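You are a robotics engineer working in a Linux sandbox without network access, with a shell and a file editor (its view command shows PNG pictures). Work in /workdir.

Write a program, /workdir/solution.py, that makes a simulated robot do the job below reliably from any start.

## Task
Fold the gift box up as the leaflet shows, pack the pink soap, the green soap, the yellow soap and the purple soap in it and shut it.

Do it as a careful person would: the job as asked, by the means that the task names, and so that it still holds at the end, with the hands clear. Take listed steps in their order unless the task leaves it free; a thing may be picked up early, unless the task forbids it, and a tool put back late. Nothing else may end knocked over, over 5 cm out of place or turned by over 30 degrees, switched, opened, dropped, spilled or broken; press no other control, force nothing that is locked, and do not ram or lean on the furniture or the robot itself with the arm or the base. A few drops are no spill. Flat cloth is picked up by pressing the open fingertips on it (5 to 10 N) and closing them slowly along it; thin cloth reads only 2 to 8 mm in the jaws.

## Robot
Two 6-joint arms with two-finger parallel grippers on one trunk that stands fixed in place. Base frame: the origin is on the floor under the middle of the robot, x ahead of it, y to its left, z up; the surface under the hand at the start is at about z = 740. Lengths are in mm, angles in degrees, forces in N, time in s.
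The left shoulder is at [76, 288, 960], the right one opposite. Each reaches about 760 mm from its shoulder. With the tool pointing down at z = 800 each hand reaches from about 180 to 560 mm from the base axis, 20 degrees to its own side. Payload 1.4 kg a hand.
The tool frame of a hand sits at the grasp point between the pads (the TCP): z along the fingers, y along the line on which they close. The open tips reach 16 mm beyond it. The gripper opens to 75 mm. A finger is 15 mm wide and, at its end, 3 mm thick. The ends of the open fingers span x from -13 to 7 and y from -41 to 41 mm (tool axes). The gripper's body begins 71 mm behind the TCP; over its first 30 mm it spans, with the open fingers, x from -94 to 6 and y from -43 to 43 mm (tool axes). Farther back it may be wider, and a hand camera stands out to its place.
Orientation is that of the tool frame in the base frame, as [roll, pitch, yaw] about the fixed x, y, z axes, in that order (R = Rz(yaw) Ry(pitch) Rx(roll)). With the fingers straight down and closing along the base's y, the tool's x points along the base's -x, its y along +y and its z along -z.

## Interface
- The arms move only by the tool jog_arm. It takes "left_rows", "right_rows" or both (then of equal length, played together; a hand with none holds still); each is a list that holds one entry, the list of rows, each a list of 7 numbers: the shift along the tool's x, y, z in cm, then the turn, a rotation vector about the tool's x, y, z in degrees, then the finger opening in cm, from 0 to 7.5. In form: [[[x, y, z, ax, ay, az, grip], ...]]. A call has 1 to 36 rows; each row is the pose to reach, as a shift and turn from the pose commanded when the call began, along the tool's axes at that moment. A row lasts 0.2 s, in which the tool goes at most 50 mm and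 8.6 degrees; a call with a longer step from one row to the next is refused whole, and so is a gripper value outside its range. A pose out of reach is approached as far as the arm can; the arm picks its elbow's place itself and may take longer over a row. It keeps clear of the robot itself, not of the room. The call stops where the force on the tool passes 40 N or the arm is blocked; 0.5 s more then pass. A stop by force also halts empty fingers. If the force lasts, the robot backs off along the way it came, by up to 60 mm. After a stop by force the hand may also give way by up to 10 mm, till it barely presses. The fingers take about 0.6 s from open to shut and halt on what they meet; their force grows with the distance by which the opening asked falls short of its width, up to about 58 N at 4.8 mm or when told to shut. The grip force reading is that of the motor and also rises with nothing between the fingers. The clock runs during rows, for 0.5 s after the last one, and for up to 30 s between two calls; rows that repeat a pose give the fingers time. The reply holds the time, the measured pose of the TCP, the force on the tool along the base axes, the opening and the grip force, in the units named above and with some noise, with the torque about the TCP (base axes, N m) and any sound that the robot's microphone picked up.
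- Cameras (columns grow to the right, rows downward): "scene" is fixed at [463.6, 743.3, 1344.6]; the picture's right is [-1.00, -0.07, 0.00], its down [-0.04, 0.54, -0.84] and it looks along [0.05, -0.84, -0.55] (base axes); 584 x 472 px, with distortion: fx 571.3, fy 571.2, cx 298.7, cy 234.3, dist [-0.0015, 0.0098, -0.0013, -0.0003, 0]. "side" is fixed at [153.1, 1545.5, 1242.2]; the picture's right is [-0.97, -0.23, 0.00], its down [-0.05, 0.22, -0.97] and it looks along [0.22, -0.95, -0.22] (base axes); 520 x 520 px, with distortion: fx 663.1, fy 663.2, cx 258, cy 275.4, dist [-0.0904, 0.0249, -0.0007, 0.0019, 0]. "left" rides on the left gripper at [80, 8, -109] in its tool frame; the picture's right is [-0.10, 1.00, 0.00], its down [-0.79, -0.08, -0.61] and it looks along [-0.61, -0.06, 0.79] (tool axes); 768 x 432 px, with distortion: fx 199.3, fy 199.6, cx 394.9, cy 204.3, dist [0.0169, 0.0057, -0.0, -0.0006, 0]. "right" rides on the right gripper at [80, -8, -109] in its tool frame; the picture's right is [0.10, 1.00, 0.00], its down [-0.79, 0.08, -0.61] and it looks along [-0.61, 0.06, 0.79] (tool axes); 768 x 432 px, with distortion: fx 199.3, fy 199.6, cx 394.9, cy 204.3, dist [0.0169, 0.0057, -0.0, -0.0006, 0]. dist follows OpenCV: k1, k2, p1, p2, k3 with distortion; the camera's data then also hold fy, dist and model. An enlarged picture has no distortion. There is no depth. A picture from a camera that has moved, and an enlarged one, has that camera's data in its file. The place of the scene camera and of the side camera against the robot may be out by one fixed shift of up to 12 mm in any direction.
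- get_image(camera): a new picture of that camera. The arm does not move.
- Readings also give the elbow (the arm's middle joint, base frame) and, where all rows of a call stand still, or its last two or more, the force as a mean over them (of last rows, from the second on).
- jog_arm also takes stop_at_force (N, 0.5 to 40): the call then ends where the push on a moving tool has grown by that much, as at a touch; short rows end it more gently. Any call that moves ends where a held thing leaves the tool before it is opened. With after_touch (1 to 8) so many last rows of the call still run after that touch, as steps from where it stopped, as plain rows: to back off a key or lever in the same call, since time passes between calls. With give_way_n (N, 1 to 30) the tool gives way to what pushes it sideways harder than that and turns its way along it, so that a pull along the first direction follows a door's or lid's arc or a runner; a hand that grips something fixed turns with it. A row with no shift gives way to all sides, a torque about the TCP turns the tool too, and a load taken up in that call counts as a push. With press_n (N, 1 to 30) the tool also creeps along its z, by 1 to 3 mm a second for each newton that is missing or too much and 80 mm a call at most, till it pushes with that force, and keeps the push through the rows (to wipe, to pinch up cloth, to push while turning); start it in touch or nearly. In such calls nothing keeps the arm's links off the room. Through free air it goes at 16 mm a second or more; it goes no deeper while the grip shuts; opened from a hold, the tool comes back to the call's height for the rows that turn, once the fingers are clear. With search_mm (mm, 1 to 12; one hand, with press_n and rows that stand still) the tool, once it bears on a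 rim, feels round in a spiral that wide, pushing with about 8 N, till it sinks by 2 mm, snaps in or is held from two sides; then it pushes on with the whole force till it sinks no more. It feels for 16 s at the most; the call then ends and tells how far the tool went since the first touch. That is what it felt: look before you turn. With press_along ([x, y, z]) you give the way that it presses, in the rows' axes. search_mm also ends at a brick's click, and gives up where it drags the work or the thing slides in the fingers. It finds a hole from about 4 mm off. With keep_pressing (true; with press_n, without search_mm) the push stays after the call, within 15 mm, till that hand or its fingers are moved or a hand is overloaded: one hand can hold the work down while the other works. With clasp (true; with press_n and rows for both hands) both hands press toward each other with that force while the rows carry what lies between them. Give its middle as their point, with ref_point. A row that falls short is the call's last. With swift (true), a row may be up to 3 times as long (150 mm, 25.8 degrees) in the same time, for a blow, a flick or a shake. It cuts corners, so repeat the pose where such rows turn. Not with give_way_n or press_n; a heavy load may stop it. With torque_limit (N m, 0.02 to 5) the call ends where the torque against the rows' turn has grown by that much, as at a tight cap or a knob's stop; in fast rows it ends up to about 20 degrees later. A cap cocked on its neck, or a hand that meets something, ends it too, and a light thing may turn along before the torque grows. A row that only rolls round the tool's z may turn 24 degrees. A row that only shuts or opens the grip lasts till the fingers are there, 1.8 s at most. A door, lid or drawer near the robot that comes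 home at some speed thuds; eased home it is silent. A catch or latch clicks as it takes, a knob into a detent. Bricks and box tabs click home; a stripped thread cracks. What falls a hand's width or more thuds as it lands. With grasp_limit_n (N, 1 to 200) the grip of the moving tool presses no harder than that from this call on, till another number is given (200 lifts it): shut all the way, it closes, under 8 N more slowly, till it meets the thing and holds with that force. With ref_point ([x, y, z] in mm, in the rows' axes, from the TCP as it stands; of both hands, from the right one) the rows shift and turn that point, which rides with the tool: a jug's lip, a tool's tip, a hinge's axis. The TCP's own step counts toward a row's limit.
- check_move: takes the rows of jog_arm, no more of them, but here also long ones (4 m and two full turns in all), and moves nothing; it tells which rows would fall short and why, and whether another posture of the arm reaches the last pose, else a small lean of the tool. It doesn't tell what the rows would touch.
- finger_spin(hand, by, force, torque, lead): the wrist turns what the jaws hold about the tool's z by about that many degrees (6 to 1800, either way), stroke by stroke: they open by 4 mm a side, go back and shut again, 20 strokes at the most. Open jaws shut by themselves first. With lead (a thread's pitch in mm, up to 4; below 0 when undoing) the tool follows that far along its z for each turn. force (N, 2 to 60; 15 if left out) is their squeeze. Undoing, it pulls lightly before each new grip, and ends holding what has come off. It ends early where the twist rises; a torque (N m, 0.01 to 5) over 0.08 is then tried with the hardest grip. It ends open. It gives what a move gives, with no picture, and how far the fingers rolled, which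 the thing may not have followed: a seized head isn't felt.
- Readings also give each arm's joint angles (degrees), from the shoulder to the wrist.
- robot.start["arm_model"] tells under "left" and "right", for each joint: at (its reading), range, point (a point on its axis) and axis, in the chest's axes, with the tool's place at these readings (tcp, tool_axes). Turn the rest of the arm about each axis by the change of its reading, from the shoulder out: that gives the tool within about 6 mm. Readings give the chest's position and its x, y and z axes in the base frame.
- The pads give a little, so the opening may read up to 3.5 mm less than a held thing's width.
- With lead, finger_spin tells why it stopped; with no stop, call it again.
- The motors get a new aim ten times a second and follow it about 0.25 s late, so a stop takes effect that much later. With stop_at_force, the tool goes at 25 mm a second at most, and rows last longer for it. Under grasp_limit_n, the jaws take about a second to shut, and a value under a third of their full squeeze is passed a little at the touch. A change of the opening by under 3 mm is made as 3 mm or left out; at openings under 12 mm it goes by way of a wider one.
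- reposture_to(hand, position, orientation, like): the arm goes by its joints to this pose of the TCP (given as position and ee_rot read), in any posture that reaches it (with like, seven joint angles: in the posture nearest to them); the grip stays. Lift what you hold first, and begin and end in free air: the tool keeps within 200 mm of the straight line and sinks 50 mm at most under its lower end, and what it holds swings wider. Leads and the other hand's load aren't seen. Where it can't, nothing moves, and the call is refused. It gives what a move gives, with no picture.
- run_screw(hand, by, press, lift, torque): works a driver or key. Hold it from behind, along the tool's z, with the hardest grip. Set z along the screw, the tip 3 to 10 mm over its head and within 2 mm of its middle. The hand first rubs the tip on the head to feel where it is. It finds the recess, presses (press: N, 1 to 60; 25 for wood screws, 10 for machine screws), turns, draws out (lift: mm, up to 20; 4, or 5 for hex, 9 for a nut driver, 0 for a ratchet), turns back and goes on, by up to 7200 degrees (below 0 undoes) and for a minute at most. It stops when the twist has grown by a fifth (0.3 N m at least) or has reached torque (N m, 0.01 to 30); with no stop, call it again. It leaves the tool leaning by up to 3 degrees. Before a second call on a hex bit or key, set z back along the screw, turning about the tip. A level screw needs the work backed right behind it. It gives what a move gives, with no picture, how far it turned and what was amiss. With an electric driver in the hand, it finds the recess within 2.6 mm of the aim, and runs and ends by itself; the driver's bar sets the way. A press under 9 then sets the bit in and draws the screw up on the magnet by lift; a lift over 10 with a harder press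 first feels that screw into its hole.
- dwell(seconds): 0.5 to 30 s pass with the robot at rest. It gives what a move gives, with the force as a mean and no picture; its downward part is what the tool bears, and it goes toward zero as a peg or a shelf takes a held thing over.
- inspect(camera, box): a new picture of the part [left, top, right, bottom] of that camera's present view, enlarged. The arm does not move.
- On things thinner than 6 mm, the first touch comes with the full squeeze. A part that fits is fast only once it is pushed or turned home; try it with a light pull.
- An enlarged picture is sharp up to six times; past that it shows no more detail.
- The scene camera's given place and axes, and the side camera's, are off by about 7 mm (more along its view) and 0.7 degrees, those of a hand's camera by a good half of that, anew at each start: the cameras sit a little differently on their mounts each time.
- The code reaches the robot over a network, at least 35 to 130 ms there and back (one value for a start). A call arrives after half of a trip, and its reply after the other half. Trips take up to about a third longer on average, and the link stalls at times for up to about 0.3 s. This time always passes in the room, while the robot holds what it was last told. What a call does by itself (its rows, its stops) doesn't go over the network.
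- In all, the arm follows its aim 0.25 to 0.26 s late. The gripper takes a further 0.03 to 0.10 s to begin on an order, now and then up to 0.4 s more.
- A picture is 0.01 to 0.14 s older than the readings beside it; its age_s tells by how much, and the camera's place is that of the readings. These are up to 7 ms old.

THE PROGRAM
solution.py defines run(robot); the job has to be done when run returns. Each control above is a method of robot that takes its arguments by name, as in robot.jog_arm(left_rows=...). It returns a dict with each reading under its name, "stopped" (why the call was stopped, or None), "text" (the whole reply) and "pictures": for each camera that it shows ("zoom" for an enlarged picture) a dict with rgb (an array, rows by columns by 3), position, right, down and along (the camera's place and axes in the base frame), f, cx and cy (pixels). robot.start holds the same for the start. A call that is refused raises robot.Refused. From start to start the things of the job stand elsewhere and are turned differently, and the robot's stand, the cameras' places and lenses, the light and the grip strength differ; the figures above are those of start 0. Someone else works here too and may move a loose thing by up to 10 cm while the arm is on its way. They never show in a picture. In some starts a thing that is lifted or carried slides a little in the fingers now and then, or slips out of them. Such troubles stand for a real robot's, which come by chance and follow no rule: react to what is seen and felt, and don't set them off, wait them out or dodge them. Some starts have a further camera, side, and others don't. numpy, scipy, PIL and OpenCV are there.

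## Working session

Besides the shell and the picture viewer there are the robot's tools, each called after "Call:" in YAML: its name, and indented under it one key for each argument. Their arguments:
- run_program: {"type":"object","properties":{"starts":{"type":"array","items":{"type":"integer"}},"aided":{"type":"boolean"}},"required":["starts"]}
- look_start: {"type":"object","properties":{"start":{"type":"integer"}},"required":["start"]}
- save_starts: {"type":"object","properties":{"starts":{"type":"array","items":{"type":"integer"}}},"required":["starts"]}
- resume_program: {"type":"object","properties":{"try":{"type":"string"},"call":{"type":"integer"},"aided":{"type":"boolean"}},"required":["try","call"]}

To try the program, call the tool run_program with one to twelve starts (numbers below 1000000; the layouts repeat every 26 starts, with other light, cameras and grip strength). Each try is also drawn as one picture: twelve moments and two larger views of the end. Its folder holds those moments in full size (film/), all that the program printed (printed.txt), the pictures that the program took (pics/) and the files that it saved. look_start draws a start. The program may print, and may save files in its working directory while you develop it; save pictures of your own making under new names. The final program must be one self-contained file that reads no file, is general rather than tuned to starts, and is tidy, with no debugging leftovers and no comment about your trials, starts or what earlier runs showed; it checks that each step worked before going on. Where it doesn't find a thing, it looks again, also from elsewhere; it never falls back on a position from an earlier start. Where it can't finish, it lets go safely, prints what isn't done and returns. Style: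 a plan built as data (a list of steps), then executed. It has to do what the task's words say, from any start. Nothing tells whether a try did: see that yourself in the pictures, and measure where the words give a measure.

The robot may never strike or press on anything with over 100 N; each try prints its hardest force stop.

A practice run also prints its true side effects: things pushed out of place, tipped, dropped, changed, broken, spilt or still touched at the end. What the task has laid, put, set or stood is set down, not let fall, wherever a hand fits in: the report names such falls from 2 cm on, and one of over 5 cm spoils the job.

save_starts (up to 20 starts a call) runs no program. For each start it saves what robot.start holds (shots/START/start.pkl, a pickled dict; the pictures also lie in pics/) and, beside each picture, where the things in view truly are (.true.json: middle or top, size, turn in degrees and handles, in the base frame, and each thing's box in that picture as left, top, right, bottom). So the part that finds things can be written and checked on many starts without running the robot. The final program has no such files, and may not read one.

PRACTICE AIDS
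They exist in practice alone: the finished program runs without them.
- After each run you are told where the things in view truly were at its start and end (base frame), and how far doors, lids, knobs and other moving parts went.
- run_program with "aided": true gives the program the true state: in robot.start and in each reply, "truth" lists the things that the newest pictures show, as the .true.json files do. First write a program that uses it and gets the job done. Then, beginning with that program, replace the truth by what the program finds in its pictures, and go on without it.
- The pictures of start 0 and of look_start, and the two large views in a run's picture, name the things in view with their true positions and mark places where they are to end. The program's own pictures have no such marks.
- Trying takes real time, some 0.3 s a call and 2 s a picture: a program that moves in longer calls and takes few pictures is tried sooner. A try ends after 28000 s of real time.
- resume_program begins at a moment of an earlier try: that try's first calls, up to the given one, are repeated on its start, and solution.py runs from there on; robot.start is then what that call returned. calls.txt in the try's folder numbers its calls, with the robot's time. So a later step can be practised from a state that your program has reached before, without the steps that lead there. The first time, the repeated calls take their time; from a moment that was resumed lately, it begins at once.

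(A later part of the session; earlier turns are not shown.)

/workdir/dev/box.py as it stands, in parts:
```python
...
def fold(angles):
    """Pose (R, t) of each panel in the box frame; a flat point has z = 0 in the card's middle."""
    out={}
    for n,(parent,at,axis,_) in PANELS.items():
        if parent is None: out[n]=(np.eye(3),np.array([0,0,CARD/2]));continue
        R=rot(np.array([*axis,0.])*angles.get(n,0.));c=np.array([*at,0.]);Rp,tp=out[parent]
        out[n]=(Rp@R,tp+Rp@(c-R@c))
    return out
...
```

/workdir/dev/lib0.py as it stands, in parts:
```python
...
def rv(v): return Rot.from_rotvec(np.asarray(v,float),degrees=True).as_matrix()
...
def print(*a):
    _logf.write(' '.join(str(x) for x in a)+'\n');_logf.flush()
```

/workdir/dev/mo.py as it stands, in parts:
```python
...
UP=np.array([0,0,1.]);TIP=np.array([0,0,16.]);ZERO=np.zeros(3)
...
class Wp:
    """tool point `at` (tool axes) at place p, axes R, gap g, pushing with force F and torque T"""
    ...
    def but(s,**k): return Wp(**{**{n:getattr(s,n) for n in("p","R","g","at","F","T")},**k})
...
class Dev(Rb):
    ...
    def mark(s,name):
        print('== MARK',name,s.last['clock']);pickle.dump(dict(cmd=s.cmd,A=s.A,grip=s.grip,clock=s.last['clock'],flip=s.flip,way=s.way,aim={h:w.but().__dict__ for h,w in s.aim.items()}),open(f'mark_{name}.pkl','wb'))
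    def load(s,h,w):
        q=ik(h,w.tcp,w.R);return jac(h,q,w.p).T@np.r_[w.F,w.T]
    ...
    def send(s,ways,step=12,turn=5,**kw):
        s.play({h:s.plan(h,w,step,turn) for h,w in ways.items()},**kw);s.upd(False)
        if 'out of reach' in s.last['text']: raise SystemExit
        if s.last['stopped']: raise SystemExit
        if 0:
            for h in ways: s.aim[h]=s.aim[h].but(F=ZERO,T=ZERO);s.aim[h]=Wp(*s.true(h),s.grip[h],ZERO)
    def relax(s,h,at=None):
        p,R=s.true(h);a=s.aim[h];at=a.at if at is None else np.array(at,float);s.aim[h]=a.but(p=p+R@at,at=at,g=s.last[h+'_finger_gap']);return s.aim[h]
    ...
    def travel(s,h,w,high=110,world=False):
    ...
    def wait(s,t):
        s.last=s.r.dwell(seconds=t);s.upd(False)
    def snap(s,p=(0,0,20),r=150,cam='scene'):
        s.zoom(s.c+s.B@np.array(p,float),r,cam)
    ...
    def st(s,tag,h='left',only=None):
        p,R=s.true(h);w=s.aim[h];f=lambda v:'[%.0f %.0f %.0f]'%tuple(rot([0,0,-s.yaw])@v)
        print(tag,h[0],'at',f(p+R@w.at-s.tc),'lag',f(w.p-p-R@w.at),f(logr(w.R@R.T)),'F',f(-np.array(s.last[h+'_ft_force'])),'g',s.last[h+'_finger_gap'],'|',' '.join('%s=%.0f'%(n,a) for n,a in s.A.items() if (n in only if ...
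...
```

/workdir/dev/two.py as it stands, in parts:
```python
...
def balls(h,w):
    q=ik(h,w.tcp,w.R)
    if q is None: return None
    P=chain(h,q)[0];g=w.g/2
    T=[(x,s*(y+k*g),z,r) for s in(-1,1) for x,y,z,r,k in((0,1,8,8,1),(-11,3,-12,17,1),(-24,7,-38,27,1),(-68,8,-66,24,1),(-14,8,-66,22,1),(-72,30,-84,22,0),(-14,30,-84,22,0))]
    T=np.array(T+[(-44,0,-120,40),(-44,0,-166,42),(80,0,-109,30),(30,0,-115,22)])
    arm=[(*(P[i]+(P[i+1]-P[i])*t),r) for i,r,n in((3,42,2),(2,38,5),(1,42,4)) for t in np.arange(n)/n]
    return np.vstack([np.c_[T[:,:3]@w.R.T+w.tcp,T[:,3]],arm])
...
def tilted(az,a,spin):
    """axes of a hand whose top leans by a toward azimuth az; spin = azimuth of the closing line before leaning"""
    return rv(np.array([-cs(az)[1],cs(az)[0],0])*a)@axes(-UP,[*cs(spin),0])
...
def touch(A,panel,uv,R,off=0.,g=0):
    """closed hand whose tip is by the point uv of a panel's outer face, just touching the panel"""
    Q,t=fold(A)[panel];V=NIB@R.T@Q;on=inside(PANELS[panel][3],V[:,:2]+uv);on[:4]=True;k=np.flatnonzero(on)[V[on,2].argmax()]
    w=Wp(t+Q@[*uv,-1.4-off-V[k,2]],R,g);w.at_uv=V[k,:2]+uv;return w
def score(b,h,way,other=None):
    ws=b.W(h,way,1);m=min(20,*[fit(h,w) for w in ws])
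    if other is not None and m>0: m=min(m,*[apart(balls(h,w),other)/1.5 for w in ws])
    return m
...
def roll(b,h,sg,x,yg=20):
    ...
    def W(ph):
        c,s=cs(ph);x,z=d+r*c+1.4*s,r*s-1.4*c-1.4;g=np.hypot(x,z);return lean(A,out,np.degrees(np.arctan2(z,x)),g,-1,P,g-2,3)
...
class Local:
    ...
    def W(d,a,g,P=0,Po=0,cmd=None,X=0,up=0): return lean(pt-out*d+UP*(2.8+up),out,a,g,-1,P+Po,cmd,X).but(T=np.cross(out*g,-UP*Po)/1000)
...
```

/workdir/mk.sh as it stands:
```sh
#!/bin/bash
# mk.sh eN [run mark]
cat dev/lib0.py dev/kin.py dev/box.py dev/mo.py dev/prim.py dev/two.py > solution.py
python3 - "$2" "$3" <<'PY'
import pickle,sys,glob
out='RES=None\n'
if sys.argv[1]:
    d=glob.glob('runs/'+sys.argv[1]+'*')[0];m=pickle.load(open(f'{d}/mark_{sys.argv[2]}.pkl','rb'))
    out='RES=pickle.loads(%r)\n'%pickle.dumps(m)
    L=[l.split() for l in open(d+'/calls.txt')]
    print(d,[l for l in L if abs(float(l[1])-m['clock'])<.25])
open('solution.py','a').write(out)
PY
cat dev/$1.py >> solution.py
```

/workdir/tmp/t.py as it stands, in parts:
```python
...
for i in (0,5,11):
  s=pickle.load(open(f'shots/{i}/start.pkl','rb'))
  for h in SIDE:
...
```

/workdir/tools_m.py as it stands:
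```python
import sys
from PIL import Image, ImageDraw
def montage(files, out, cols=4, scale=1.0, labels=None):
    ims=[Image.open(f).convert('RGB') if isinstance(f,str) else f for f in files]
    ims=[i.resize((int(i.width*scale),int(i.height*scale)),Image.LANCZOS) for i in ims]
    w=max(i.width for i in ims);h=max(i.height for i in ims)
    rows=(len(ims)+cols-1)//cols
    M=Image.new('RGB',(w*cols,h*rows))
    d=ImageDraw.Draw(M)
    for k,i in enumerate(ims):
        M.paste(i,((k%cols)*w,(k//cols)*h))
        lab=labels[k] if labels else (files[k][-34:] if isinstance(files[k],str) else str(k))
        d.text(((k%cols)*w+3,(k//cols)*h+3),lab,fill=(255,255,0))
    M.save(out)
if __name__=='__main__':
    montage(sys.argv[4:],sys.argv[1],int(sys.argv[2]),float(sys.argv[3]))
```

Call:
resume_program:
  try: "057_start22"
  call: 363
  aided: true

```text
start 22: the program ran to its end; ended at 754 s after 44 calls; force stops 0; side effects: rounds tray was pushed out of place; gift box lid is still touched; picture: runs/058_start22/film.png
truly, at the start (base frame, mm): gift box middle [401.0, 130.0, 741.0], turned -90.0 degrees; soap middle [421.0, -88.0, 754.0], turned 79.0 degrees; gift box inside top [403.0, 130.0, 743.0], turned -90.0 degrees; soap middle [488.0, -101.0, 754.0], turned 119.0 degrees; soap middle [554.0, -113.0, 754.0], turned 159.0 degrees; soap middle [621.0, -126.0, 754.0], turned -161.0 degrees; gift box front wall middle [316.0, 130.0, 741.0], turned to -0.0 degrees (shut 90.0, open 0.0); gift box left front ear middle [314.0, 241.0, 741.0], turned to -0.0 degrees (shut 90.0, open 0.0); gift box left side middle [402.0, 241.0, 741.0], turned to -0.0 degrees (shut 90.0, open 0.0); gift box wall top middle [288.0, 130.0, 741.0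], turned to -0.0 degrees (shut 90.0, open 0.0); gift box inner wall middle [261.0, 130.0, 741.0], turned to -0.0 degrees (shut 90.0, open 0.0); gift box back wall middle [487.0, 130.0, 741.0], turned to -0.0 degrees (shut 90.0, open 0.0); gift box left back ear middle [487.0, 240.0, 741.0], turned to 0.0 degrees (shut 90.0, open 0.0); gift box right front ear middle [314.0, 20.0, 741.0], turned to -0.0 degrees (shut 90.0, open 0.0); gift box right side middle [401.0, 19.0, 741.0], turned to -0.0 degrees (shut 90.0, open 0.0); soap tray middle [521.0, -107.0, 745.0], turned -101.0 degrees
truly, at the end (base frame, mm): gift box middle [419.0, 77.0, 742.0], turned -1.0 degrees; soap middle [499.0, -79.0, 754.0], turned 67.0 degrees; gift box inside top [419.0, 79.0, 743.0], turned -1.0 degrees; soap middle [562.0, -105.0, 754.0], turned 107.0 degrees; soap middle [624.0, -131.0, 754.0], turned 147.0 degrees; soap middle [687.0, -157.0, 754.0], turned -173.0 degrees; gift box lid flap middle [419.0, 126.0, 900.0], turned to 45.4 degrees (shut 90.0, open 0.0); gift box lid middle [420.0, 155.0, 835.0], turned to 50.9 degrees (shut 90.0, open 0.0); gift box wall top middle [418.0, 19.0, 790.0], turned to 87.1 degrees (shut 90.0, open 0.0); gift box inner wall middle [418.0, 23.0, 766.0], turned to 92.0 degrees (shut 90.0, open 0.0); gift box front wall middle [418.0, 16.0, 766.0], turned to 89.4 degrees (shut 90.0, open 0.0); gift box right lid wing middle [501.0, 137.0, 833.0], turned to 92.3 degrees (shut 90.0, open 0.0); gift box left lid wing middle [338.0, 138.0, 833.0], turned to 93.4 degrees (shut 90.0, open 0.0); gift box right front ear middle [476.0, 18.0, 766.0], turned to 89.6 degrees (shut 90.0, open 0.0); gift box left front ear middle [361.0, 20.0, 766.0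], turned to 89.6 degrees (shut 90.0, open 0.0); gift box back wall middle [420.0, 154.0, 761.0], turned to 52.4 degrees (shut 90.0, open 0.0)
truly, parts that move: gift box front wall turns from 90 (shut) to 0 (open) degrees: -0 at the start, -0 to 90.5 on the way, 89.4 at the end; gift box left front ear turns from 90 (shut) to 0 (open) degrees: -0 at the start, -0 to 89.6 on the way, 89.6 at the end; gift box left side turns from 90 (shut) to 0 (open) degrees: -0 at the start, -0 to 89.3 on the way, 89.1 at the end; gift box wall top turns from 90 (shut) to 0 (open) degrees: -0 at the start, -0 to 90.4 on the way, 87.1 at the end; gift box inner wall turns from 90 (shut) to 0 (open) degrees: -0 at the start, -0 to 92.2 on the way, 92 at the end; gift box back wall turns from 90 (shut) to 0 (open) degrees: -0 at the start, -0.2 to 90.5 on the way, 52.4 at the end; gift box left back ear turns from 90 (shut) to 0 (open) degrees: 0 at the start, 0 to 90.1 on the way, 90.1 at the end; gift box right front ear turns from 90 (shut) to 0 (open) degrees: -0 at the start, -0 to 89.9 on the way, 89.6 at the end
```

```bash
cd /workdir; d=$(ls -d runs/* | tail -1); sed 's/front=.*wing-=[0-9]* | //' $d/log.txt; cat lastz.sh; ./lastz.sh zoom 3 0.6
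```

```text
holder (16.0, -10, 0)
shut (20.0, 0, 0)
30 l at [-2 19 78] lag [2 -5 3] [-1 -0 -0] F [-0 -4 -3] g 0.0 | back=90 lid=59 flap=56 wing+=92 wing-=94 | 422 143 0 
30 r at [-1 -58 54] lag [1 -1 -3] [-1 -0 -0] F [2 2 -18] g 3.6 |  | 422 143 0 
l28 l at [-2 20 80] lag [2 -6 1] [-1 -0 -0] F [-0 -6 -5] g 0.0 | back=90 lid=56 flap=68 wing+=92 wing-=94 | 422 143 0 
l28 r at [-1 -63 51] lag [1 4 0] [-1 -2 0] F [0 3 -18] g 5.0 |  | 422 143 0 
l14 l at [-2 21 82] lag [2 -7 -1] [-1 -0 -1] F [0 -5 -6] g 0.0 | back=90 lid=54 flap=85 wing+=92 wing-=94 | 422 143 0 
l14 r at [-1 -64 52] lag [1 5 -1] [-0 -2 1] F [1 5 -20] g 4.6 |  | 422 143 0 
22 l at [-2 19 79] lag [2 -8 -5] [-0 -1 -1] F [-0 -6 -9] g 0.0 | back=90 lid=58 flap=87 wing+=92 wing-=94 | 422 143 0 
22 r at [-1 -64 52] lag [1 5 -1] [-0 -2 1] F [0 4 -20] g 4.6 |  | 422 143 0 
14 l at [-2 19 78] lag [2 -10 -12] [-0 -1 -1] F [1 -7 -13] g 0.0 | back=90 lid=58 flap=87 wing+=92 wing-=94 | 422 143 0 
14 r at [-1 -64 52] lag [1 5 -1] [-0 -2 1] F [0 6 -20] g 4.6 |  | 422 143 0 
out l at [-2 11 60] lag [4 -1 6] [-1 -1 1] F [-0 -1 -3] g 0.0 | back=90 lid=82 flap=46 wing+=92 wing-=94 | 420 142 -1 
out r at [2 -114 99] lag [1 1 3] [0 -0 0] F [-2 -2 1] g 4.4 |  | 420 142 -1 
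home l at [-2 11 55] lag [4 -3 -3] [-1 -1 -0] F [1 -1 -11] g 0.0 | back=90 lid=86 flap=29 wing+=92 wing-=94 | 420 142 -1 
home r at [2 -115 99] lag [1 2 3] [0 -0 0] F [-1 -1 0] g 4.4 |  | 420 142 -1 
off l at [-1 73 136] lag [-1 2 -1] [0 -0 -0] F [-0 -1 0] g 0.0 | back=52 lid=51 flap=45 wing+=92 wing-=93 | 419 78 -1 
off r at [2 -51 100] lag [1 2 2] [0 -0 0] F [-1 -0 0] g 4.4 |  | 419 78 -1 
late l at [-1 74 137] lag [-1 2 -2] [0 -0 -0] F [-0 -1 0] g 0.0 | back=52 lid=51 flap=45 wing+=92 wing-=93 | 419 77 -1 
late r at [2 -50 100] lag [1 2 2] [0 -0 0] F [-1 -1 -1] g 4.4 |  | 419 77 -1 
#!/bin/bash
# usage: lastz.sh pattern cols scale [run]
d=${4:-$(ls -d runs/* | tail -1)}
python3 tools_m.py tmp/a.png ${2:-3} ${3:-1} $(ls $d/pics/*.png | grep -v /000_ | grep -E "$1")
```

View /workdir/tmp/a.png

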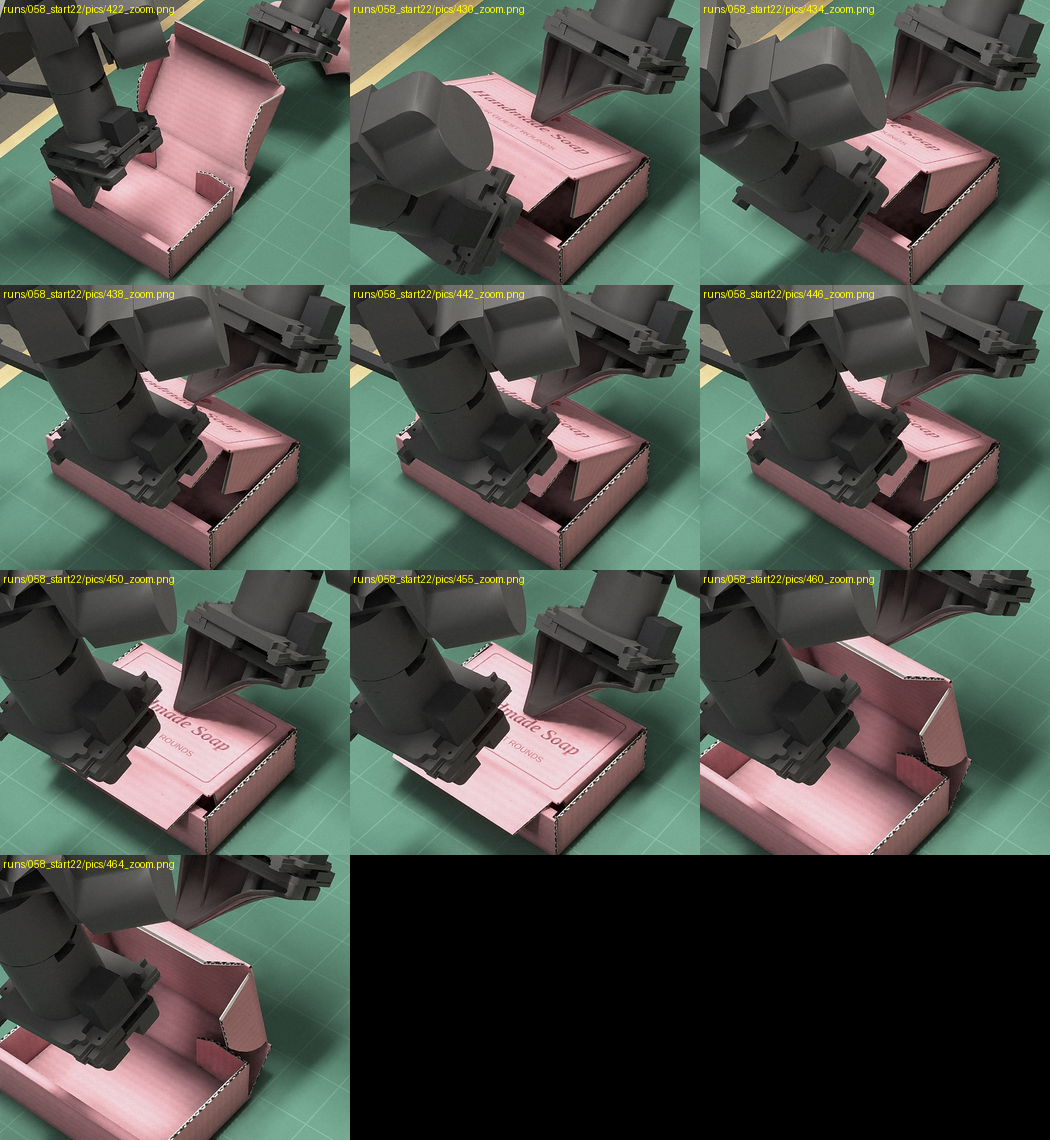

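```bash
cd /workdir
cat > dev/e11.py <<'E'
def shut4(b,h,o):
    only=['back','lid','flap']
    def note(t,z=1):
        if z: b.snap((0,0,55),120)
        b.r.get_image(camera='scene');b.wait(.5);b.st(t,h,only);b.st(t,o,['x'])
    Ro=lambda l,t,f:tilted(-90,l,90+f*90)@rv([0,t,0]);BK=87
    def P(el,fl,r,F,R,off=0): A=dict(back=BK,lid=180-BK-el,flap=fl);return touch(A,'flap',(0,222.6+r),R,off).but(F=F*fold(A)['flap'][0][:,2])
    def push(R): return [P(28,57,26,0,R,12),P(28,60,26,.5,R),P(28,80,26,3,R),P(27,103,27,5.5,R),P(21,101,25,5.8,R),P(14,99,21,6.5,R)]
    m=max((score(b,o,[Wp([0,-58.5,52],Ro(45,t,f),0)]+push(Ro(45,t,f)))-.2*abs(t),t,f) for t in range(-30,31,10) for f in(0,2));print('holder',m);b.flip[o]=1
    H=Wp([0,-58,52],Ro(45,*m[1:]),0);ps=push(Ro(45,*m[1:]));b.travel(o,H.but(p=H.p+UP*25));b.run(o,[H,H.but(F=[0,2,-12])]);oth=balls(o,b.aim[o])
    def ways(t,f):
        Rr=lambda l:tilted(90,l,90+f*90)@rv([0,t,0]);sg=np.sign(Rr(0)[1,1]);g=62
        def T(bk,ld,l,F,off=0): Q,p=fold(dict(back=bk,lid=ld))['lid'];return Wp(p+Q@[0,109.6+g+11,-1.4-off],Rr(l),g,(0,-sg*(g/2+1.2),16),F*Q[:,2])
        def S(el,Fy,Fz,N):
            Q,p=fold(dict(back=BK,lid=180-BK-el))['lid'];return Wp(p+Q@[0,109.6+8.6,-1.4],Rr(el),g,(0,sg*(g/2+1.2),16),Q[:,2]*N-[0,Fy,Fz],np.cross(Q[:,1]*(g+2.4),Q[:,2]*N)/1000)
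        return [T(45,8,60,0,15)]+[T(*v) for v in((55,14,56,1),(70,24,48,1.7),(82,36,40,2),(BK,50,32,2.3),(BK,64,26,2.5))]+[S(28,0,3,2),S(28,0,9,1)],S
    m=max((score(b,h,ways(t,f)[0],oth)-1.*abs(t),t,f) for t in range(-30,31,10) for f in(0,2));print('shut',m);ws,S=ways(*m[1:]);b.flip[h]=1
    b.send({h:b.W(h,[ws[0].but(p=ws[0].p+[0,30,0]),ws[0]])});b.run(h,ws[1:],step=8);note('28');b.mark('half')
    b.run(o,[H,H.but(p=H.p+[0,-35,2]),ps[0].but(p=ps[0].p+[0,-25,-5]),ps[0]]);note('free',0)
    for w,el in zip(ps[1:],(28,28,27,21,14)):
        b.send({o:b.W(o,[w]),h:b.W(h,[S(el,w.F[1]*.6,9,1.5)])},step=5);note('push')
    w=ps[-1];b.send({o:b.W(o,[w.but(F=ZERO,p=w.p+[0,-4,1]),w.but(F=ZERO,p=w.p+[0,-50,30])]),h:b.W(h,[S(13,0,9,3),S(13,0,9,3)])},step=8);note('out')
    b.run(h,[S(6,0,6,5),S(0,0,4,7)],step=4,turn=2);b.wait(3);note('home');w=b.relax(h);b.send({h:[w.but(F=ZERO,T=ZERO),w.but(F=ZERO,T=ZERO,p=w.p+[0,0,20]),w.but(F=ZERO,T=ZERO,p=w.p+[0,120,110])]});note('off',0);b.wait(20);note('late')
def run(robot):
    b=Dev(robot);shut4(b,'left','right')
E
./mk.sh e11 057 back;python3 tmp/mock.py 422 143 0
```

```text
runs/057_start22 [['362', '685.9', 's', 'dwell'], ['363', '686.0', 's', 'inspect']]
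holder (20.0, 0, 0)
shut (10.0, -10, 0)
== MARK half 0
```

Call:
resume_program:
  try: "057_start22"
  call: 363
  aided: true

```text
start 22: the program ran to its end; ended at 759 s after 49 calls; force stops 0; side effects: rounds tray was pushed out of place; picture: runs/059_start22/film.png
truly, at the start (base frame, mm): gift box middle [401.0, 130.0, 741.0], turned -90.0 degrees; soap middle [421.0, -88.0, 754.0], turned 79.0 degrees; gift box inside top [403.0, 130.0, 743.0], turned -90.0 degrees; soap middle [488.0, -101.0, 754.0], turned 119.0 degrees; soap middle [554.0, -113.0, 754.0], turned 159.0 degrees; soap middle [621.0, -126.0, 754.0], turned -161.0 degrees; gift box front wall middle [316.0, 130.0, 741.0], turned to -0.0 degrees (shut 90.0, open 0.0); gift box left front ear middle [314.0, 241.0, 741.0], turned to -0.0 degrees (shut 90.0, open 0.0); gift box left side middle [402.0, 241.0, 741.0], turned to -0.0 degrees (shut 90.0, open 0.0); gift box wall top middle [288.0, 130.0, 741.0], turned to -0.0 degrees (shut 90.0, open 0.0); gift box inner wall middle [261.0, 130.0, 741.0], turned to -0.0 degrees (shut 90.0, open 0.0); gift box back wall middle [487.0, 130.0, 741.0], turned to -0.0 degrees (shut 90.0, open 0.0); gift box left back ear middle [487.0, 240.0, 741.0], turned to 0.0 degrees (shut 90.0, open 0.0); gift box right front ear middle [314.0, 20.0, 741.0], turned to -0.0 degrees (shut 90.0, open 0.0); gift box right side middle [401.0, 19.0, 741.0], turned to -0.0 degrees (shut 90.0, open 0.0); soap tray middle [521.0, -107.0, 745.0], turned -101.0 degrees
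truly, at the end (base frame, mm): gift box middle [422.0, 143.0, 742.0], turned 0.0 degrees; soap middle [499.0, -79.0, 754.0], turned 67.0 degrees; soap middle [562.0, -105.0, 754.0], turned 107.0 degrees; soap middle [624.0, -131.0, 754.0], turned 147.0 degrees; soap middle [687.0, -157.0, 754.0], turned -173.0 degrees; gift box wall top middle [422.0, 84.0, 790.0], turned to 87.2 degrees (shut 90.0, open 0.0); gift box front wall middle [422.0, 81.0, 766.0], turned to 89.4 degrees (shut 90.0, open 0.0); gift box inner wall middle [422.0, 88.0, 766.0], turned to 91.9 degrees (shut 90.0, open 0.0); gift box lid flap middle [422.0, 92.0, 765.0], turned to 85.4 degrees (shut 90.0, open 0.0); gift box right front ear middle [479.0, 84.0, 766.0], turned to 89.6 degrees (shut 90.0, open 0.0); gift box lid middle [422.0, 149.0, 787.0], turned to 94.4 degrees (shut 90.0, open 0.0); gift box right lid wing middle [503.0, 147.0, 769.0], turned to 92.3 degrees (shut 90.0, open 0.0); gift box right side middle [508.0, 143.0, 766.0], turned to 89.6 degrees (shut 90.0, open 0.0); gift box left lid wing middle [341.0, 148.0, 769.0], turned to 93.5 degrees (shut 90.0, open 0.0); gift box left side middle [335.0, 143.0, 766.0], turned to 89.6 degrees (shut 90.0, open 0.0); gift box back wall middle [422.0, 205.0, 766.0], turned to 88.1 degrees (shut 90.0, open 0.0)
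truly, parts that move: gift box front wall turns from 90 (shut) to 0 (open) degrees: -0 at the start, -0 to 90.5 on the way, 89.4 at the end; gift box left front ear turns from 90 (shut) to 0 (open) degrees: -0 at the start, -0 to 90.1 on the way, 89.6 at the end; gift box left side turns from 90 (shut) to 0 (open) degrees: -0 at the start, -0 to 89.6 on the way, 89.6 at the end; gift box wall top turns from 90 (shut) to 0 (open) degrees: -0 at the start, -0 to 87.2 on the way, 87.2 at the end; gift box inner wall turns from 90 (shut) to 0 (open) degrees: -0 at the start, -0 to 92 on the way, 91.9 at the end; gift box back wall turns from 90 (shut) to 0 (open) degrees: -0 at the start, -0 to 90.5 on the way, 88.1 at the end; gift box left back ear turns from 90 (shut) to 0 (open) degrees: 0 at the start, 0 to 90.1 on the way, 89.4 at the end; gift box right front ear turns from 90 (shut) to 0 (open) degrees: -0 at the start, -0 to 90 on the way, 89.6 at the end
```

```bash
cd /workdir; d=$(ls -d runs/* | tail -1); cat $d/log.txt; ./lastz.sh zoom 4 0.5
```

```text
holder (20.0, 0, 0)
shut (10.0, -10, 0)
28 l at [-2 63 53] lag [2 -5 1] [-1 -0 -0] F [1 -1 -10] g 62.0 | back=90 lid=62 flap=55 | 422 143 0 
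28 r at [-2 -55 54] lag [2 -3 -2] [-1 0 -1] F [1 2 -14] g 0.0 |  | 422 143 0 
== MARK half 702.6
free l at [-2 62 53] lag [2 -5 1] [-1 -0 -0] F [0 -1 -11] g 62.0 | back=90 lid=62 flap=54 | 422 143 0 
free r at [1 -64 103] lag [-1 -1 -1] [-0 0 -0] F [1 2 -0] g 0.0 |  | 422 143 0 
push l at [-2 62 53] lag [2 -5 1] [-1 -0 -0] F [-1 -2 -14] g 61.8 | back=90 lid=62 flap=57 | 422 143 0 
push r at [3 -58 93] lag [-3 -1 -2] [-0 1 -0] F [-1 2 -1] g 0.0 |  | 422 143 0 
push l at [-2 62 53] lag [2 -5 2] [-1 -0 -0] F [1 -4 -13] g 62.0 | back=90 lid=64 flap=81 | 422 143 0 
push r at [3 -53 82] lag [-3 0 1] [0 0 0] F [2 4 -1] g 0.0 |  | 422 143 0 
push l at [-2 62 54] lag [2 -5 1] [-1 -1 -0] F [1 -6 -9] g 62.0 | back=90 lid=64 flap=111 | 422 143 0 
push r at [2 -44 77] lag [-2 -2 -1] [-0 0 0] F [1 6 -1] g 0.0 |  | 422 143 0 
push l at [-2 61 53] lag [2 -4 1] [-0 -1 -0] F [2 -5 -12] g 62.0 | back=90 lid=69 flap=115 | 422 143 0 
push r at [2 -45 66] lag [-2 -4 -0] [-0 1 -0] F [-2 4 -0] g 0.0 |  | 422 143 0 
push l at [-3 60 53] lag [3 -4 -0] [-1 -1 -0] F [1 -6 -12] g 62.0 | back=90 lid=76 flap=117 | 422 143 0 
push r at [1 -46 54] lag [-1 -4 2] [-0 1 -0] F [0 4 0] g 0.0 |  | 422 143 0 
out l at [-2 60 53] lag [2 -4 -0] [-1 -1 0] F [1 -1 -14] g 62.0 | back=90 lid=79 flap=97 | 422 143 0 
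out r at [-1 -102 83] lag [1 2 3] [1 -0 0] F [-1 -1 1] g 0.0 |  | 422 143 0 
home l at [-2 61 52] lag [2 -5 -1] [-2 -1 0] F [0 -0 -12] g 62.0 | back=88 lid=94 flap=85 | 422 143 0 
home r at [-1 -102 83] lag [1 2 3] [1 -1 0] F [-1 -1 0] g 0.0 |  | 422 143 0 
off l at [-2 180 162] lag [-0 1 -0] [0 -0 -0] F [0 -0 1] g 62.0 | back=88 lid=94 flap=85 | 422 143 0 
off r at [-1 -102 84] lag [1 2 2] [1 -0 0] F [-1 -0 1] g 0.0 |  | 422 143 0 
late l at [-2 180 163] lag [-1 1 -1] [0 0 -0] F [-1 0 -0] g 62.0 | back=88 lid=94 flap=85 | 422 143 0 
late r at [-1 -102 84] lag [1 2 2] [1 -0 0] F [-0 -0 0] g 0.0 |  | 422 143 0 
```

View /workdir/tmp/a.png

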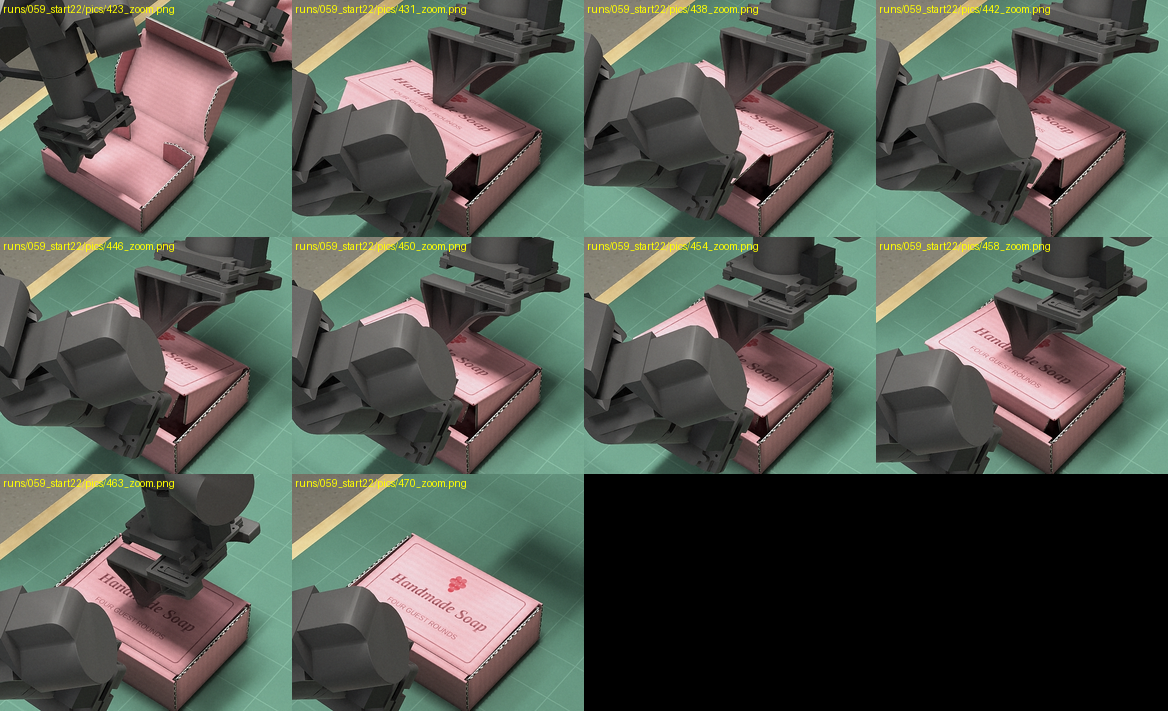

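```bash
cd /workdir
cp dev/e11.py dev/shut4.py; cat dev/flatfit.py tmp/cal.py tmp/cal2.py tmp/map.py tmp/pre.py tools_m.py; sed -n '/^def run/,$p' runs/015_start22/solution.py
```

```text
def pinkness(rgb):
    f=cv2.GaussianBlur(rgb.astype(np.float32),(0,0),0.7)+6
    return np.log(f[...,0]/f[...,1])+0.5*np.minimum(0,np.log(f[...,2]/f[...,1]))
def flatfit(pic,eye,Rc,mask,ranges=(30,20,12,6,3,2)):
    """eye,Rc: camera in box frame"""
    poses=fold({});pk=pinkness(pic['rgb']);red=cv2.GaussianBlur(pic['rgb'][...,0].astype(np.float32),(0,0),0.6)
    H,W=pk.shape;cut=np.flatnonzero(EDGES[:,5]<0)
    for rg in ranges:
      for it in range(2):
        P,O,N,_=edge_points(poses,eye,cut);T=np.cross(N,O)
        f=lambda P,e=eye,R=Rc:project(pic,(P-e)@R)
        u=f(P);tg=f(P+T*.5)-u;nr=np.stack([tg[:,1],-tg[:,0]],1);nr/=np.linalg.norm(nr,axis=1)[:,None]+1e-9
        nr*=np.sign(((f(P+O*.5)-u)*nr).sum(1))[:,None]
        ok=(((P-eye)@Rc)[:,2]>20)&(u[:,0]>3)&(u[:,0]<W-4)&(u[:,1]>3)&(u[:,1]<H-4)
        if rg>6:
            far=np.ones(len(P),bool)
            for d in(5,10):
                for n in NAMES: far&=~inside(PANELS[n][3],(P+O*d)[:,:2])
            ok&=far
        i=np.flatnonzero(ok);s=np.arange(-rg-1,rg+1.01,.5)
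        S=u[i,None]+nr[i,None]*s[:,None];xy=[S[...,1],S[...,0]]
        v=map_coordinates(pk if rg>6 else red,xy,order=1,mode='nearest');m=map_coordinates(mask.astype(np.uint8),xy,order=0,mode='constant',cval=1)>0
        g=v[:,:-2]-v[:,2:]
        if rg<=6: g=g/v.max(1)[:,None]
        g[m[:,1:-1]]=0
        j=np.clip(g.argmax(1),1,g.shape[1]-2);a=np.arange(len(i));g0,g1,g2=g[a,j-1],g[a,j],g[a,j+1]
        off=s[1:-1][j]+.25*np.clip((g0-g2)/(g0-2*g1+g2-1e-9),-2,2)
        good=(g1>0.06)&(g0>0)&(g2>0)&~m[:,len(s)//2];i=i[good];tgt=u[i]+nr[i]*off[good,None]
        for k in range(3):
            res=lambda x:((f(P[i],eye+x[:3],rot(x[3:])@Rc)-tgt)*nr[i]).sum(1)
            r=res(np.zeros(6));J=np.stack([(res(e*.01)-r)/.01 for e in np.eye(6)],1)
            w=1/(1+(r/(rg/5))**2)**2
            x=-np.linalg.solve(J.T@(J*w[:,None])+np.eye(6)*1e-3*rg,J.T@(w*r));eye=eye+x[:3];Rc=rot(x[3:])@Rc
    return eye,Rc,dict(n=len(i),rms=np.sqrt((w*r*r).sum()/w.sum()),u=u[i],tgt=tgt,w=w,idx=cut[i],r=r,nr=nr[i])
exec(open('/workdir/tmp/pre.py').read())
res=[];ims=[]
for run in('015_start22','015_start9'):
    st,out=pickle.load(open(f'runs/{run}/z.pkl','rb'))
    c,yaw,_=boxpose(st['truth']);B=rot([0,0,yaw]);c=np.array([c[0],c[1],740.])
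    H=pickle.load(open(f'runs/{run}/hist.pkl','rb'))
    for h,r in out:
        if h not in r['pictures']: continue
        pic=r['pictures'][h];e,Rc=cam_pose(pic);e0,R0=cam_pose(st['pictures'][h]);R=Rc@R0.T@rpy(st[h+'_ee_rot']);p=e+Rc@R0.T@(st[h+'_position']-e0)
        r=min((x[1] for x in H),key=lambda x:np.linalg.norm(x[h+'_position']-p))
        mask=hand_mask(pic,[(Rc.T@(p-e),Rc.T@R,r[h+'_finger_gap'])],8)
        t=time.time();e2,R2,info=flatfit(pic,B.T@(e-c),B.T@Rc,mask);t=time.time()-t
        e2=B@e2+c;R2=B@R2;D=R2@Rc.T
        if run.endswith('22'): print(h[0],info['n'],'%.2f'%info['rms'],'dcam',e2-e,'dtcp',e2+D@(p-e)-p,'rot',logr(D),'tool',R.T@logr(D))
        res.append((run,h,{k:v for k,v in r.items() if k!='pictures'},e,Rc,e2,R2,info))
        im=pic['rgb'].copy();im[mask]=im[mask]//2+np.array([0,0,60],np.uint8)
        for q,w in zip(info['u'],info['w']): cv2.circle(im,tuple(np.round(q).astype(int)),1,(0,255,0) if w>.3 else (255,0,0),-1)
        ims.append(Image.fromarray(im))
pickle.dump(res,open('tmp/cal.pkl','wb'));print(t)
montage(ims[::10][:4],'tmp/a.png',2)
exec(open('/workdir/tmp/pre.py').read())
from scipy.optimize import least_squares
res=pickle.load(open('tmp/cal.pkl','rb'))
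np.set_printoptions(precision=2)
def grav(h,q):
    P,A,p,R=chain(h,q)
    ms=[(1,(P[1]+P[2])/2,1.2),(2,(P[2]+P[3])/2,0.95),(3,P[3]*.3+P[4]*.7,0.45),(5,p+R@[-44,0,-110],0.9)]
    return np.array([sum(m*9.81*(np.cross(c-P[j],[0,0,-1])@A[j])/1000 for k,c,m in ms if k>=j) for j in range(6)])
for mode in('off','off+flex','off+flex+lash'):
 for run in('015_start22','015_start9'):
  for h in SIDE:
    D=[r for r in res if r[0]==run and r[1]==h]
    Q=[ik(h,np.array(r[2][h+'_position']),rpy(r[2][h+'_ee_rot'])) for r in D];G=[grav(h,q) for q in Q]
    def f(x,raw=False):
        o=[]
        for r,q,g in zip(D,Q,G):
            _,_,p0,R0=chain(h,q);e,Rc,e2,R2=r[3:7]
            dq=x[:6].copy()
            if 'flex' in mode: dq+=x[15:21]*g
            if 'lash' in mode: dq+=x[21:27]*np.tanh(g/0.05)
            _,_,p,R=chain(h,q+dq)
            ec=p+R@(R0.T@(e-p0)+x[6:9]);Rp=R@rot(x[9:12])@R0.T@Rc
            Y=rot([0,0,x[14]]);c=np.array([410,100,0])
            o.append(np.r_[(ec-(c+Y@(e2-c)+[x[12],x[13],0]))/.5,logr(Rp@(Y@R2).T)/.1])
        if raw: return np.array(o)*[.5,.5,.5,.1,.1,.1]
        return np.r_[np.ravel(o),x[:6]/2,x[6:9]/3,x[9:12]/.4,x[12:14]/.3,x[14]/.3,x[15:21]/.5,x[21:27]/.5]
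    s=least_squares(f,np.zeros(27));x=s.x
    print(mode,run[4:],h[0],'rms',f(x,True).std(0),'off',x[:6],'mount',x[6:12],x[15:21] if 'flex' in mode else '',x[21:] if 'lash' in mode else '')
ims=[]
for run in('015_start22',):
    st,out=pickle.load(open(f'runs/{run}/z.pkl','rb'))
    ims+=[Image.fromarray((255*(r['pictures']['zoom']['rgb']/255.)**.6).astype('uint8')) for h,r in out if 'zoom' in r['pictures']]
montage(ims,'tmp/a.png',2,0.8)
exec(open('/workdir/tmp/pre.py').read())
ims=[]
S=0.28
X,Y=np.meshgrid(np.arange(1000,100,-1/S),np.arange(650,-400,-1/S),indexing='ij')
P=np.stack([X,Y,np.full_like(X,741)],-1)
px=lambda x,y:(int((650-y)*S),int((1000-x)*S))
for s in range(26):
    st=pickle.load(open(f'shots/{s}/start.pkl','rb'))
    out=np.zeros(X.shape+(3,),np.uint8)
    for cam in('side','right','left','scene'):
        pic=st['pictures'].get(cam)
        if pic is None: continue
        e,R=cam_pose(pic);C=(P-e)@R;u=project(pic,C).astype(np.float32);H,W=pic['rgb'].shape[:2]
        ok=(C[...,2]>0)&(u[...,0]>0)&(u[...,0]<W-1)&(u[...,1]>0)&(u[...,1]<H-1)&(np.hypot(C[...,0],C[...,1])<2.2*C[...,2])
        out[ok]=cv2.remap(pic['rgb'],u[...,0],u[...,1],cv2.INTER_LINEAR)[ok]
    out=(255*(out/255.)**.7).astype(np.uint8)
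    for x in(200,400,600,800): cv2.line(out,px(x,650),px(x,-400),(255,255,0),1)
    for y in(-200,0,200,400): cv2.line(out,px(100,y),px(1000,y),(255,255,0) if y else (255,0,0),1)
    cv2.putText(out,str(s),(5,20),0,.7,(255,255,255),2)
    ims.append(out)
ims+=[ims[0]*0]*4
Image.fromarray(np.vstack([np.hstack(ims[i:i+5]) for i in range(0,15,5)])).save('tmp/a.png')
Image.fromarray(np.vstack([np.hstack(ims[i:i+5]) for i in range(15,30,5)])).save('tmp/b.png')
import json,glob
for s in range(26):
    T={}
    for f in glob.glob(f'shots/{s}/pics/*.true.json'):
        for t in json.load(open(f))['things']: T[t['name']]=t
    b=T['gift box'];t=T['soap tray'];R=rot([0,0,t['yaw']])[:2,:2];c=np.array([[a*45,d*140] for a in(-1,1) for d in(-1,1)])@R.T+t['centre'][:2]
    print(s,b['centre'][:2],b['yaw'],'tray',t['centre'][:2],t['yaw'],'x',c[:,0].min().round(),c[:,0].max().round(),'ymax',c[:,1].max().round(),'at x',c[c[:,1].argmax(),0].round())
exec(open('/workdir/dev/lib0.py').read().split('_logf=')[0])
for f in('kin','box','flatfit'): exec(open(f'/workdir/dev/{f}.py').read())
import sys;sys.path.insert(0,'/workdir')
from tools_m import montage
from PIL import Image
import sys
from PIL import Image, ImageDraw
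def montage(files, out, cols=4, scale=1.0, labels=None):
    ims=[Image.open(f).convert('RGB') if isinstance(f,str) else f for f in files]
    ims=[i.resize((int(i.width*scale),int(i.height*scale)),Image.LANCZOS) for i in ims]
    w=max(i.width for i in ims);h=max(i.height for i in ims)
    rows=(len(ims)+cols-1)//cols
    M=Image.new('RGB',(w*cols,h*rows))
    d=ImageDraw.Draw(M)
    for k,i in enumerate(ims):
        M.paste(i,((k%cols)*w,(k//cols)*h))
        lab=labels[k] if labels else (files[k][-34:] if isinstance(files[k],str) else str(k))
        d.text(((k%cols)*w+3,(k//cols)*h+3),lab,fill=(255,255,0))
    M.save(out)
if __name__=='__main__':
    montage(sys.argv[4:],sys.argv[1],int(sys.argv[2]),float(sys.argv[3]))
def run(robot):
    b=Rb(robot);out=[]
    c=np.array(boxpose(robot.start['truth'])[0])
    rng=np.random.default_rng(1)
    for h in ('left','right'):
        o='right' if h=='left' else 'left'
        b.go(o,[300,-380*SIDE[o],950],frame([0,0,-1],[-1,0,0]))
        n=0
        while n<14:
            yaw=rng.uniform(-100,100)+SIDE[h]*40;t=rng.uniform(-35,35,2)
            R=rv([t[0],t[1],0])@rv([0,0,yaw])@frame([0,0,-1],[-1,0,0])
            p=np.array([c[0]+rng.uniform(-40,60),c[1]+rng.uniform(-80,80),rng.uniform(790,850)])
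            if margin(h,p,R)<6 or (p+R@[80,0,-109])[0]<230: continue
            q0=ik(h,*b.cmd[h]);q1=ik(h,p,R)
            b.play({h:b.rows(h,[chain(h,q0+(q1-q0)*k/6)[2:]+(75 if n%2==0 else 0,) for k in range(1,7)])})
            r=robot.get_image(camera=h)
            out.append((h,r))
            if n<2: out.append((h,robot.inspect(camera=h,box=[320,140,470,224])))
            n+=1
        b.go(h,b.cmd[h][0]+[0,0,80])
    pickle.dump((robot.start,out),open('z.pkl','wb'))
```

```bash
cd /workdir; python3 - <<'E'
import pickle,numpy as np,cv2
np.set_printoptions(suppress=True,precision=2,linewidth=200)
ims=[]
for i in range(26):
    s=pickle.load(open(f'shots/{i}/start.pkl','rb'));p=s['pictures']['scene']
    print(i,np.round(p['position']),np.array(p['along']),p['rgb'].shape[:2],round(p['f']),'side' in s['pictures'] and np.round(s['pictures']['side']['position']),s['pictures']['left']['rgb'].shape[:2],round(s['pictures']['left']['f']),np.round(s['left_position']),np.round(s['right_position']))
    im=cv2.resize(p['rgb'],(292,236),interpolation=cv2.INTER_AREA);cv2.putText(im,str(i),(4,16),0,.6,(255,255,0),2);ims.append(im)
ims+=[ims[0]*0]*4
cv2.imwrite('tmp/a.png',np.vstack([np.hstack(ims[k:k+6]) for k in range(0,30,6)])[...,::-1])
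print({k:(v if k!='rgb' else 0) for k,v in p.items()});print(list(s))
E
```

```text
0 [ 464.  743. 1345.] [ 0.05 -0.84 -0.55] (472, 584) 571 [ 153. 1546. 1242.] (432, 768) 199 [325.  80. 952.] [ 367. -254.  953.]
1 [  50. -383. 1676.] [ 0.32  0.42 -0.85] (472, 584) 445 [ 394.  965. 1065.] (432, 768) 199 [ 286.  172. 1012.] [ 280. -439. 1002.]
2 [ 730.  461. 1542.] [-0.33 -0.43 -0.84] (472, 584) 527 [ 116.  826. 1053.] (432, 768) 199 [323.  85. 953.] [ 283. -176. 1017.]
3 [ 262.  906. 1796.] [ 0.12 -0.63 -0.77] (472, 584) 641 [ 234.  921. 1108.] (432, 768) 199 [360. 164. 953.] [ 305. -134.  993.]
4 [ 337.  673. 1548.] [ 0.11 -0.59 -0.8 ] (472, 584) 461 [  71. 1245. 1115.] (432, 768) 199 [354. 174. 953.] [ 313. -116.  953.]
5 [ 783.  397. 1607.] [-0.41 -0.33 -0.85] (472, 584) 414 [  -8. 1213. 1284.] (432, 768) 199 [307. 134. 953.] [ 304. -137. 1014.]
6 [   9.  747. 1368.] [ 0.39 -0.68 -0.62] (472, 584) 518 [-306. 1432. 1527.] (432, 768) 199 [323.  91. 952.] [ 337. -279.  953.]
7 [ 201. 1052. 1614.] [ 0.27 -0.73 -0.63] (472, 584) 641 [ -128. -1021.  1273.] (432, 768) 199 [317. 103. 980.] [ 333. -207.  952.]
8 [  29.  986. 1502.] [ 0.27 -0.8  -0.54] (472, 584) 641 [ 162. -798. 1265.] (432, 768) 199 [273.  26. 953.] [ 377. -270.  951.]
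9 [ 646.  534. 1530.] [-0.26 -0.57 -0.78] (472, 584) 508 [ 292. -770. 1093.] (432, 768) 199 [271.  36. 978.] [ 304. -252.  953.]
10 [  63. 1227. 1794.] [ 0.28 -0.76 -0.59] (472, 584) 641 [ 107.  651. 1253.] (432, 768) 199 [ 266.   55. 1004.] [ 214. -509. 1024.]
11 [ 237. -682. 1563.] [ 0.33  0.66 -0.68] (472, 584) 641 [ 664. -966. 1160.] (432, 768) 199 [305. 136. 984.] [ 257. -471.  980.]
12 [-493.  797. 2170.] [ 0.49 -0.41 -0.77] (472, 584) 641 [ 125.  928. 1079.] (432, 768) 199 [295. 160. 994.] [ 354. -486.  952.]
13 [ 321.  727. 1327.] [ 0.23 -0.79 -0.57] (472, 584) 525 [-275. 1321. 1402.] (432, 768) 199 [270.  38. 954.] [ 313. -240.  953.]
14 [  96. -457. 1612.] [ 0.38  0.56 -0.74] (472, 584) 641 [-157. 1005. 1189.] (432, 768) 199 [308. 126. 953.] [ 270. -451.  998.]
15 [ 706. -483. 1532.] [-0.17  0.54 -0.83] (472, 584) 504 [ 336.  797. 1118.] (432, 768) 199 [317.  93. 953.] [ 324. -225. 1002.]
16 [ 665.  709. 1516.] [-0.14 -0.66 -0.74] (472, 584) 551 [   5.  794. 1171.] (432, 768) 199 [310. 127. 952.] [ 374. -188.  951.]
17 [ 371. 1060. 1739.] [ 0.11 -0.73 -0.68] (472, 584) 641 [-354. 1892. 1830.] (432, 768) 199 [327. 223. 953.] [ 276. -440. 1007.]
18 [-124. -582. 1978.] [ 0.38  0.51 -0.77] (472, 584) 641 [ 229.  914. 1211.] (432, 768) 199 [ 288.  170. 1009.] [ 352. -495.  950.]
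19 [ 313.  693. 1318.] [ 0.21 -0.79 -0.58] (472, 584) 530 [-272. 1260. 1469.] (432, 768) 199 [269.  50. 954.] [ 327. -221.  998.]
20 [ 300.  430. 1649.] [ 0.23 -0.5  -0.83] (472, 584) 493 [-206.  938. 1156.] (432, 768) 199 [273.  11. 954.] [ 212. -510. 1011.]
21 [ 101.  617. 1435.] [ 0.31 -0.66 -0.68] (472, 584) 466 [  71. -832. 1110.] (432, 768) 199 [267.  54. 953.] [ 317. -234.  952.]
22 [ 850. -339. 1470.] [-0.4   0.53 -0.75] (472, 584) 514 [ 282.  818. 1032.] (432, 768) 199 [354. 179. 953.] [ 357. -168.  952.]
23 [ 348. -765. 1634.] [ 0.13  0.69 -0.72] (472, 584) 641 [ 277.  748. 1132.] (432, 768) 199 [321.  89. 954.] [ 281. -571.  953.]
24 [ 368.  792. 1400.] [ 0.17 -0.77 -0.61] (472, 584) 537 [  12. 1597. 1250.] (432, 768) 199 [316. 106. 954.] [ 349. -188.  952.]
25 [ 146. 1385. 1688.] [ 0.22 -0.82 -0.52] (472, 584) 641 [ 332.  850. 1085.] (432, 768) 199 [ 268.   60. 1003.] [ 329. -218.  990.]
{'position': array([ 145.5, 1384.6, 1687.5]), 'right': array([-0.97, -0.25,  0.  ]), 'down': array([-0.13,  0.51, -0.85]), 'along': array([ 0.22, -0.82, -0.52]), 'f': 640.9, 'cx': 298.7, 'cy': 234.3, 'fy': 640.8, 'dist': array([-0.  ,  0.01, -0.  , -0.  ,  0.  ]), 'model': 'radial', 'age_s': 0.069, 'rgb': 0}
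['stopped', 'text', 'clock', 'left_position', 'left_ee_rot', 'left_ft_force', 'left_wrist_torque', 'left_finger_gap', 'left_finger_force', 'left_joint angles', 'left_elbow', 'right_position', 'right_ee_rot', 'right_ft_force', 'right_wrist_torque', 'right_finger_gap', 'right_finger_force', 'right_joint angles', 'right_elbow', 'chest position', 'chest axes', 'pictures', 'arm_model']
```

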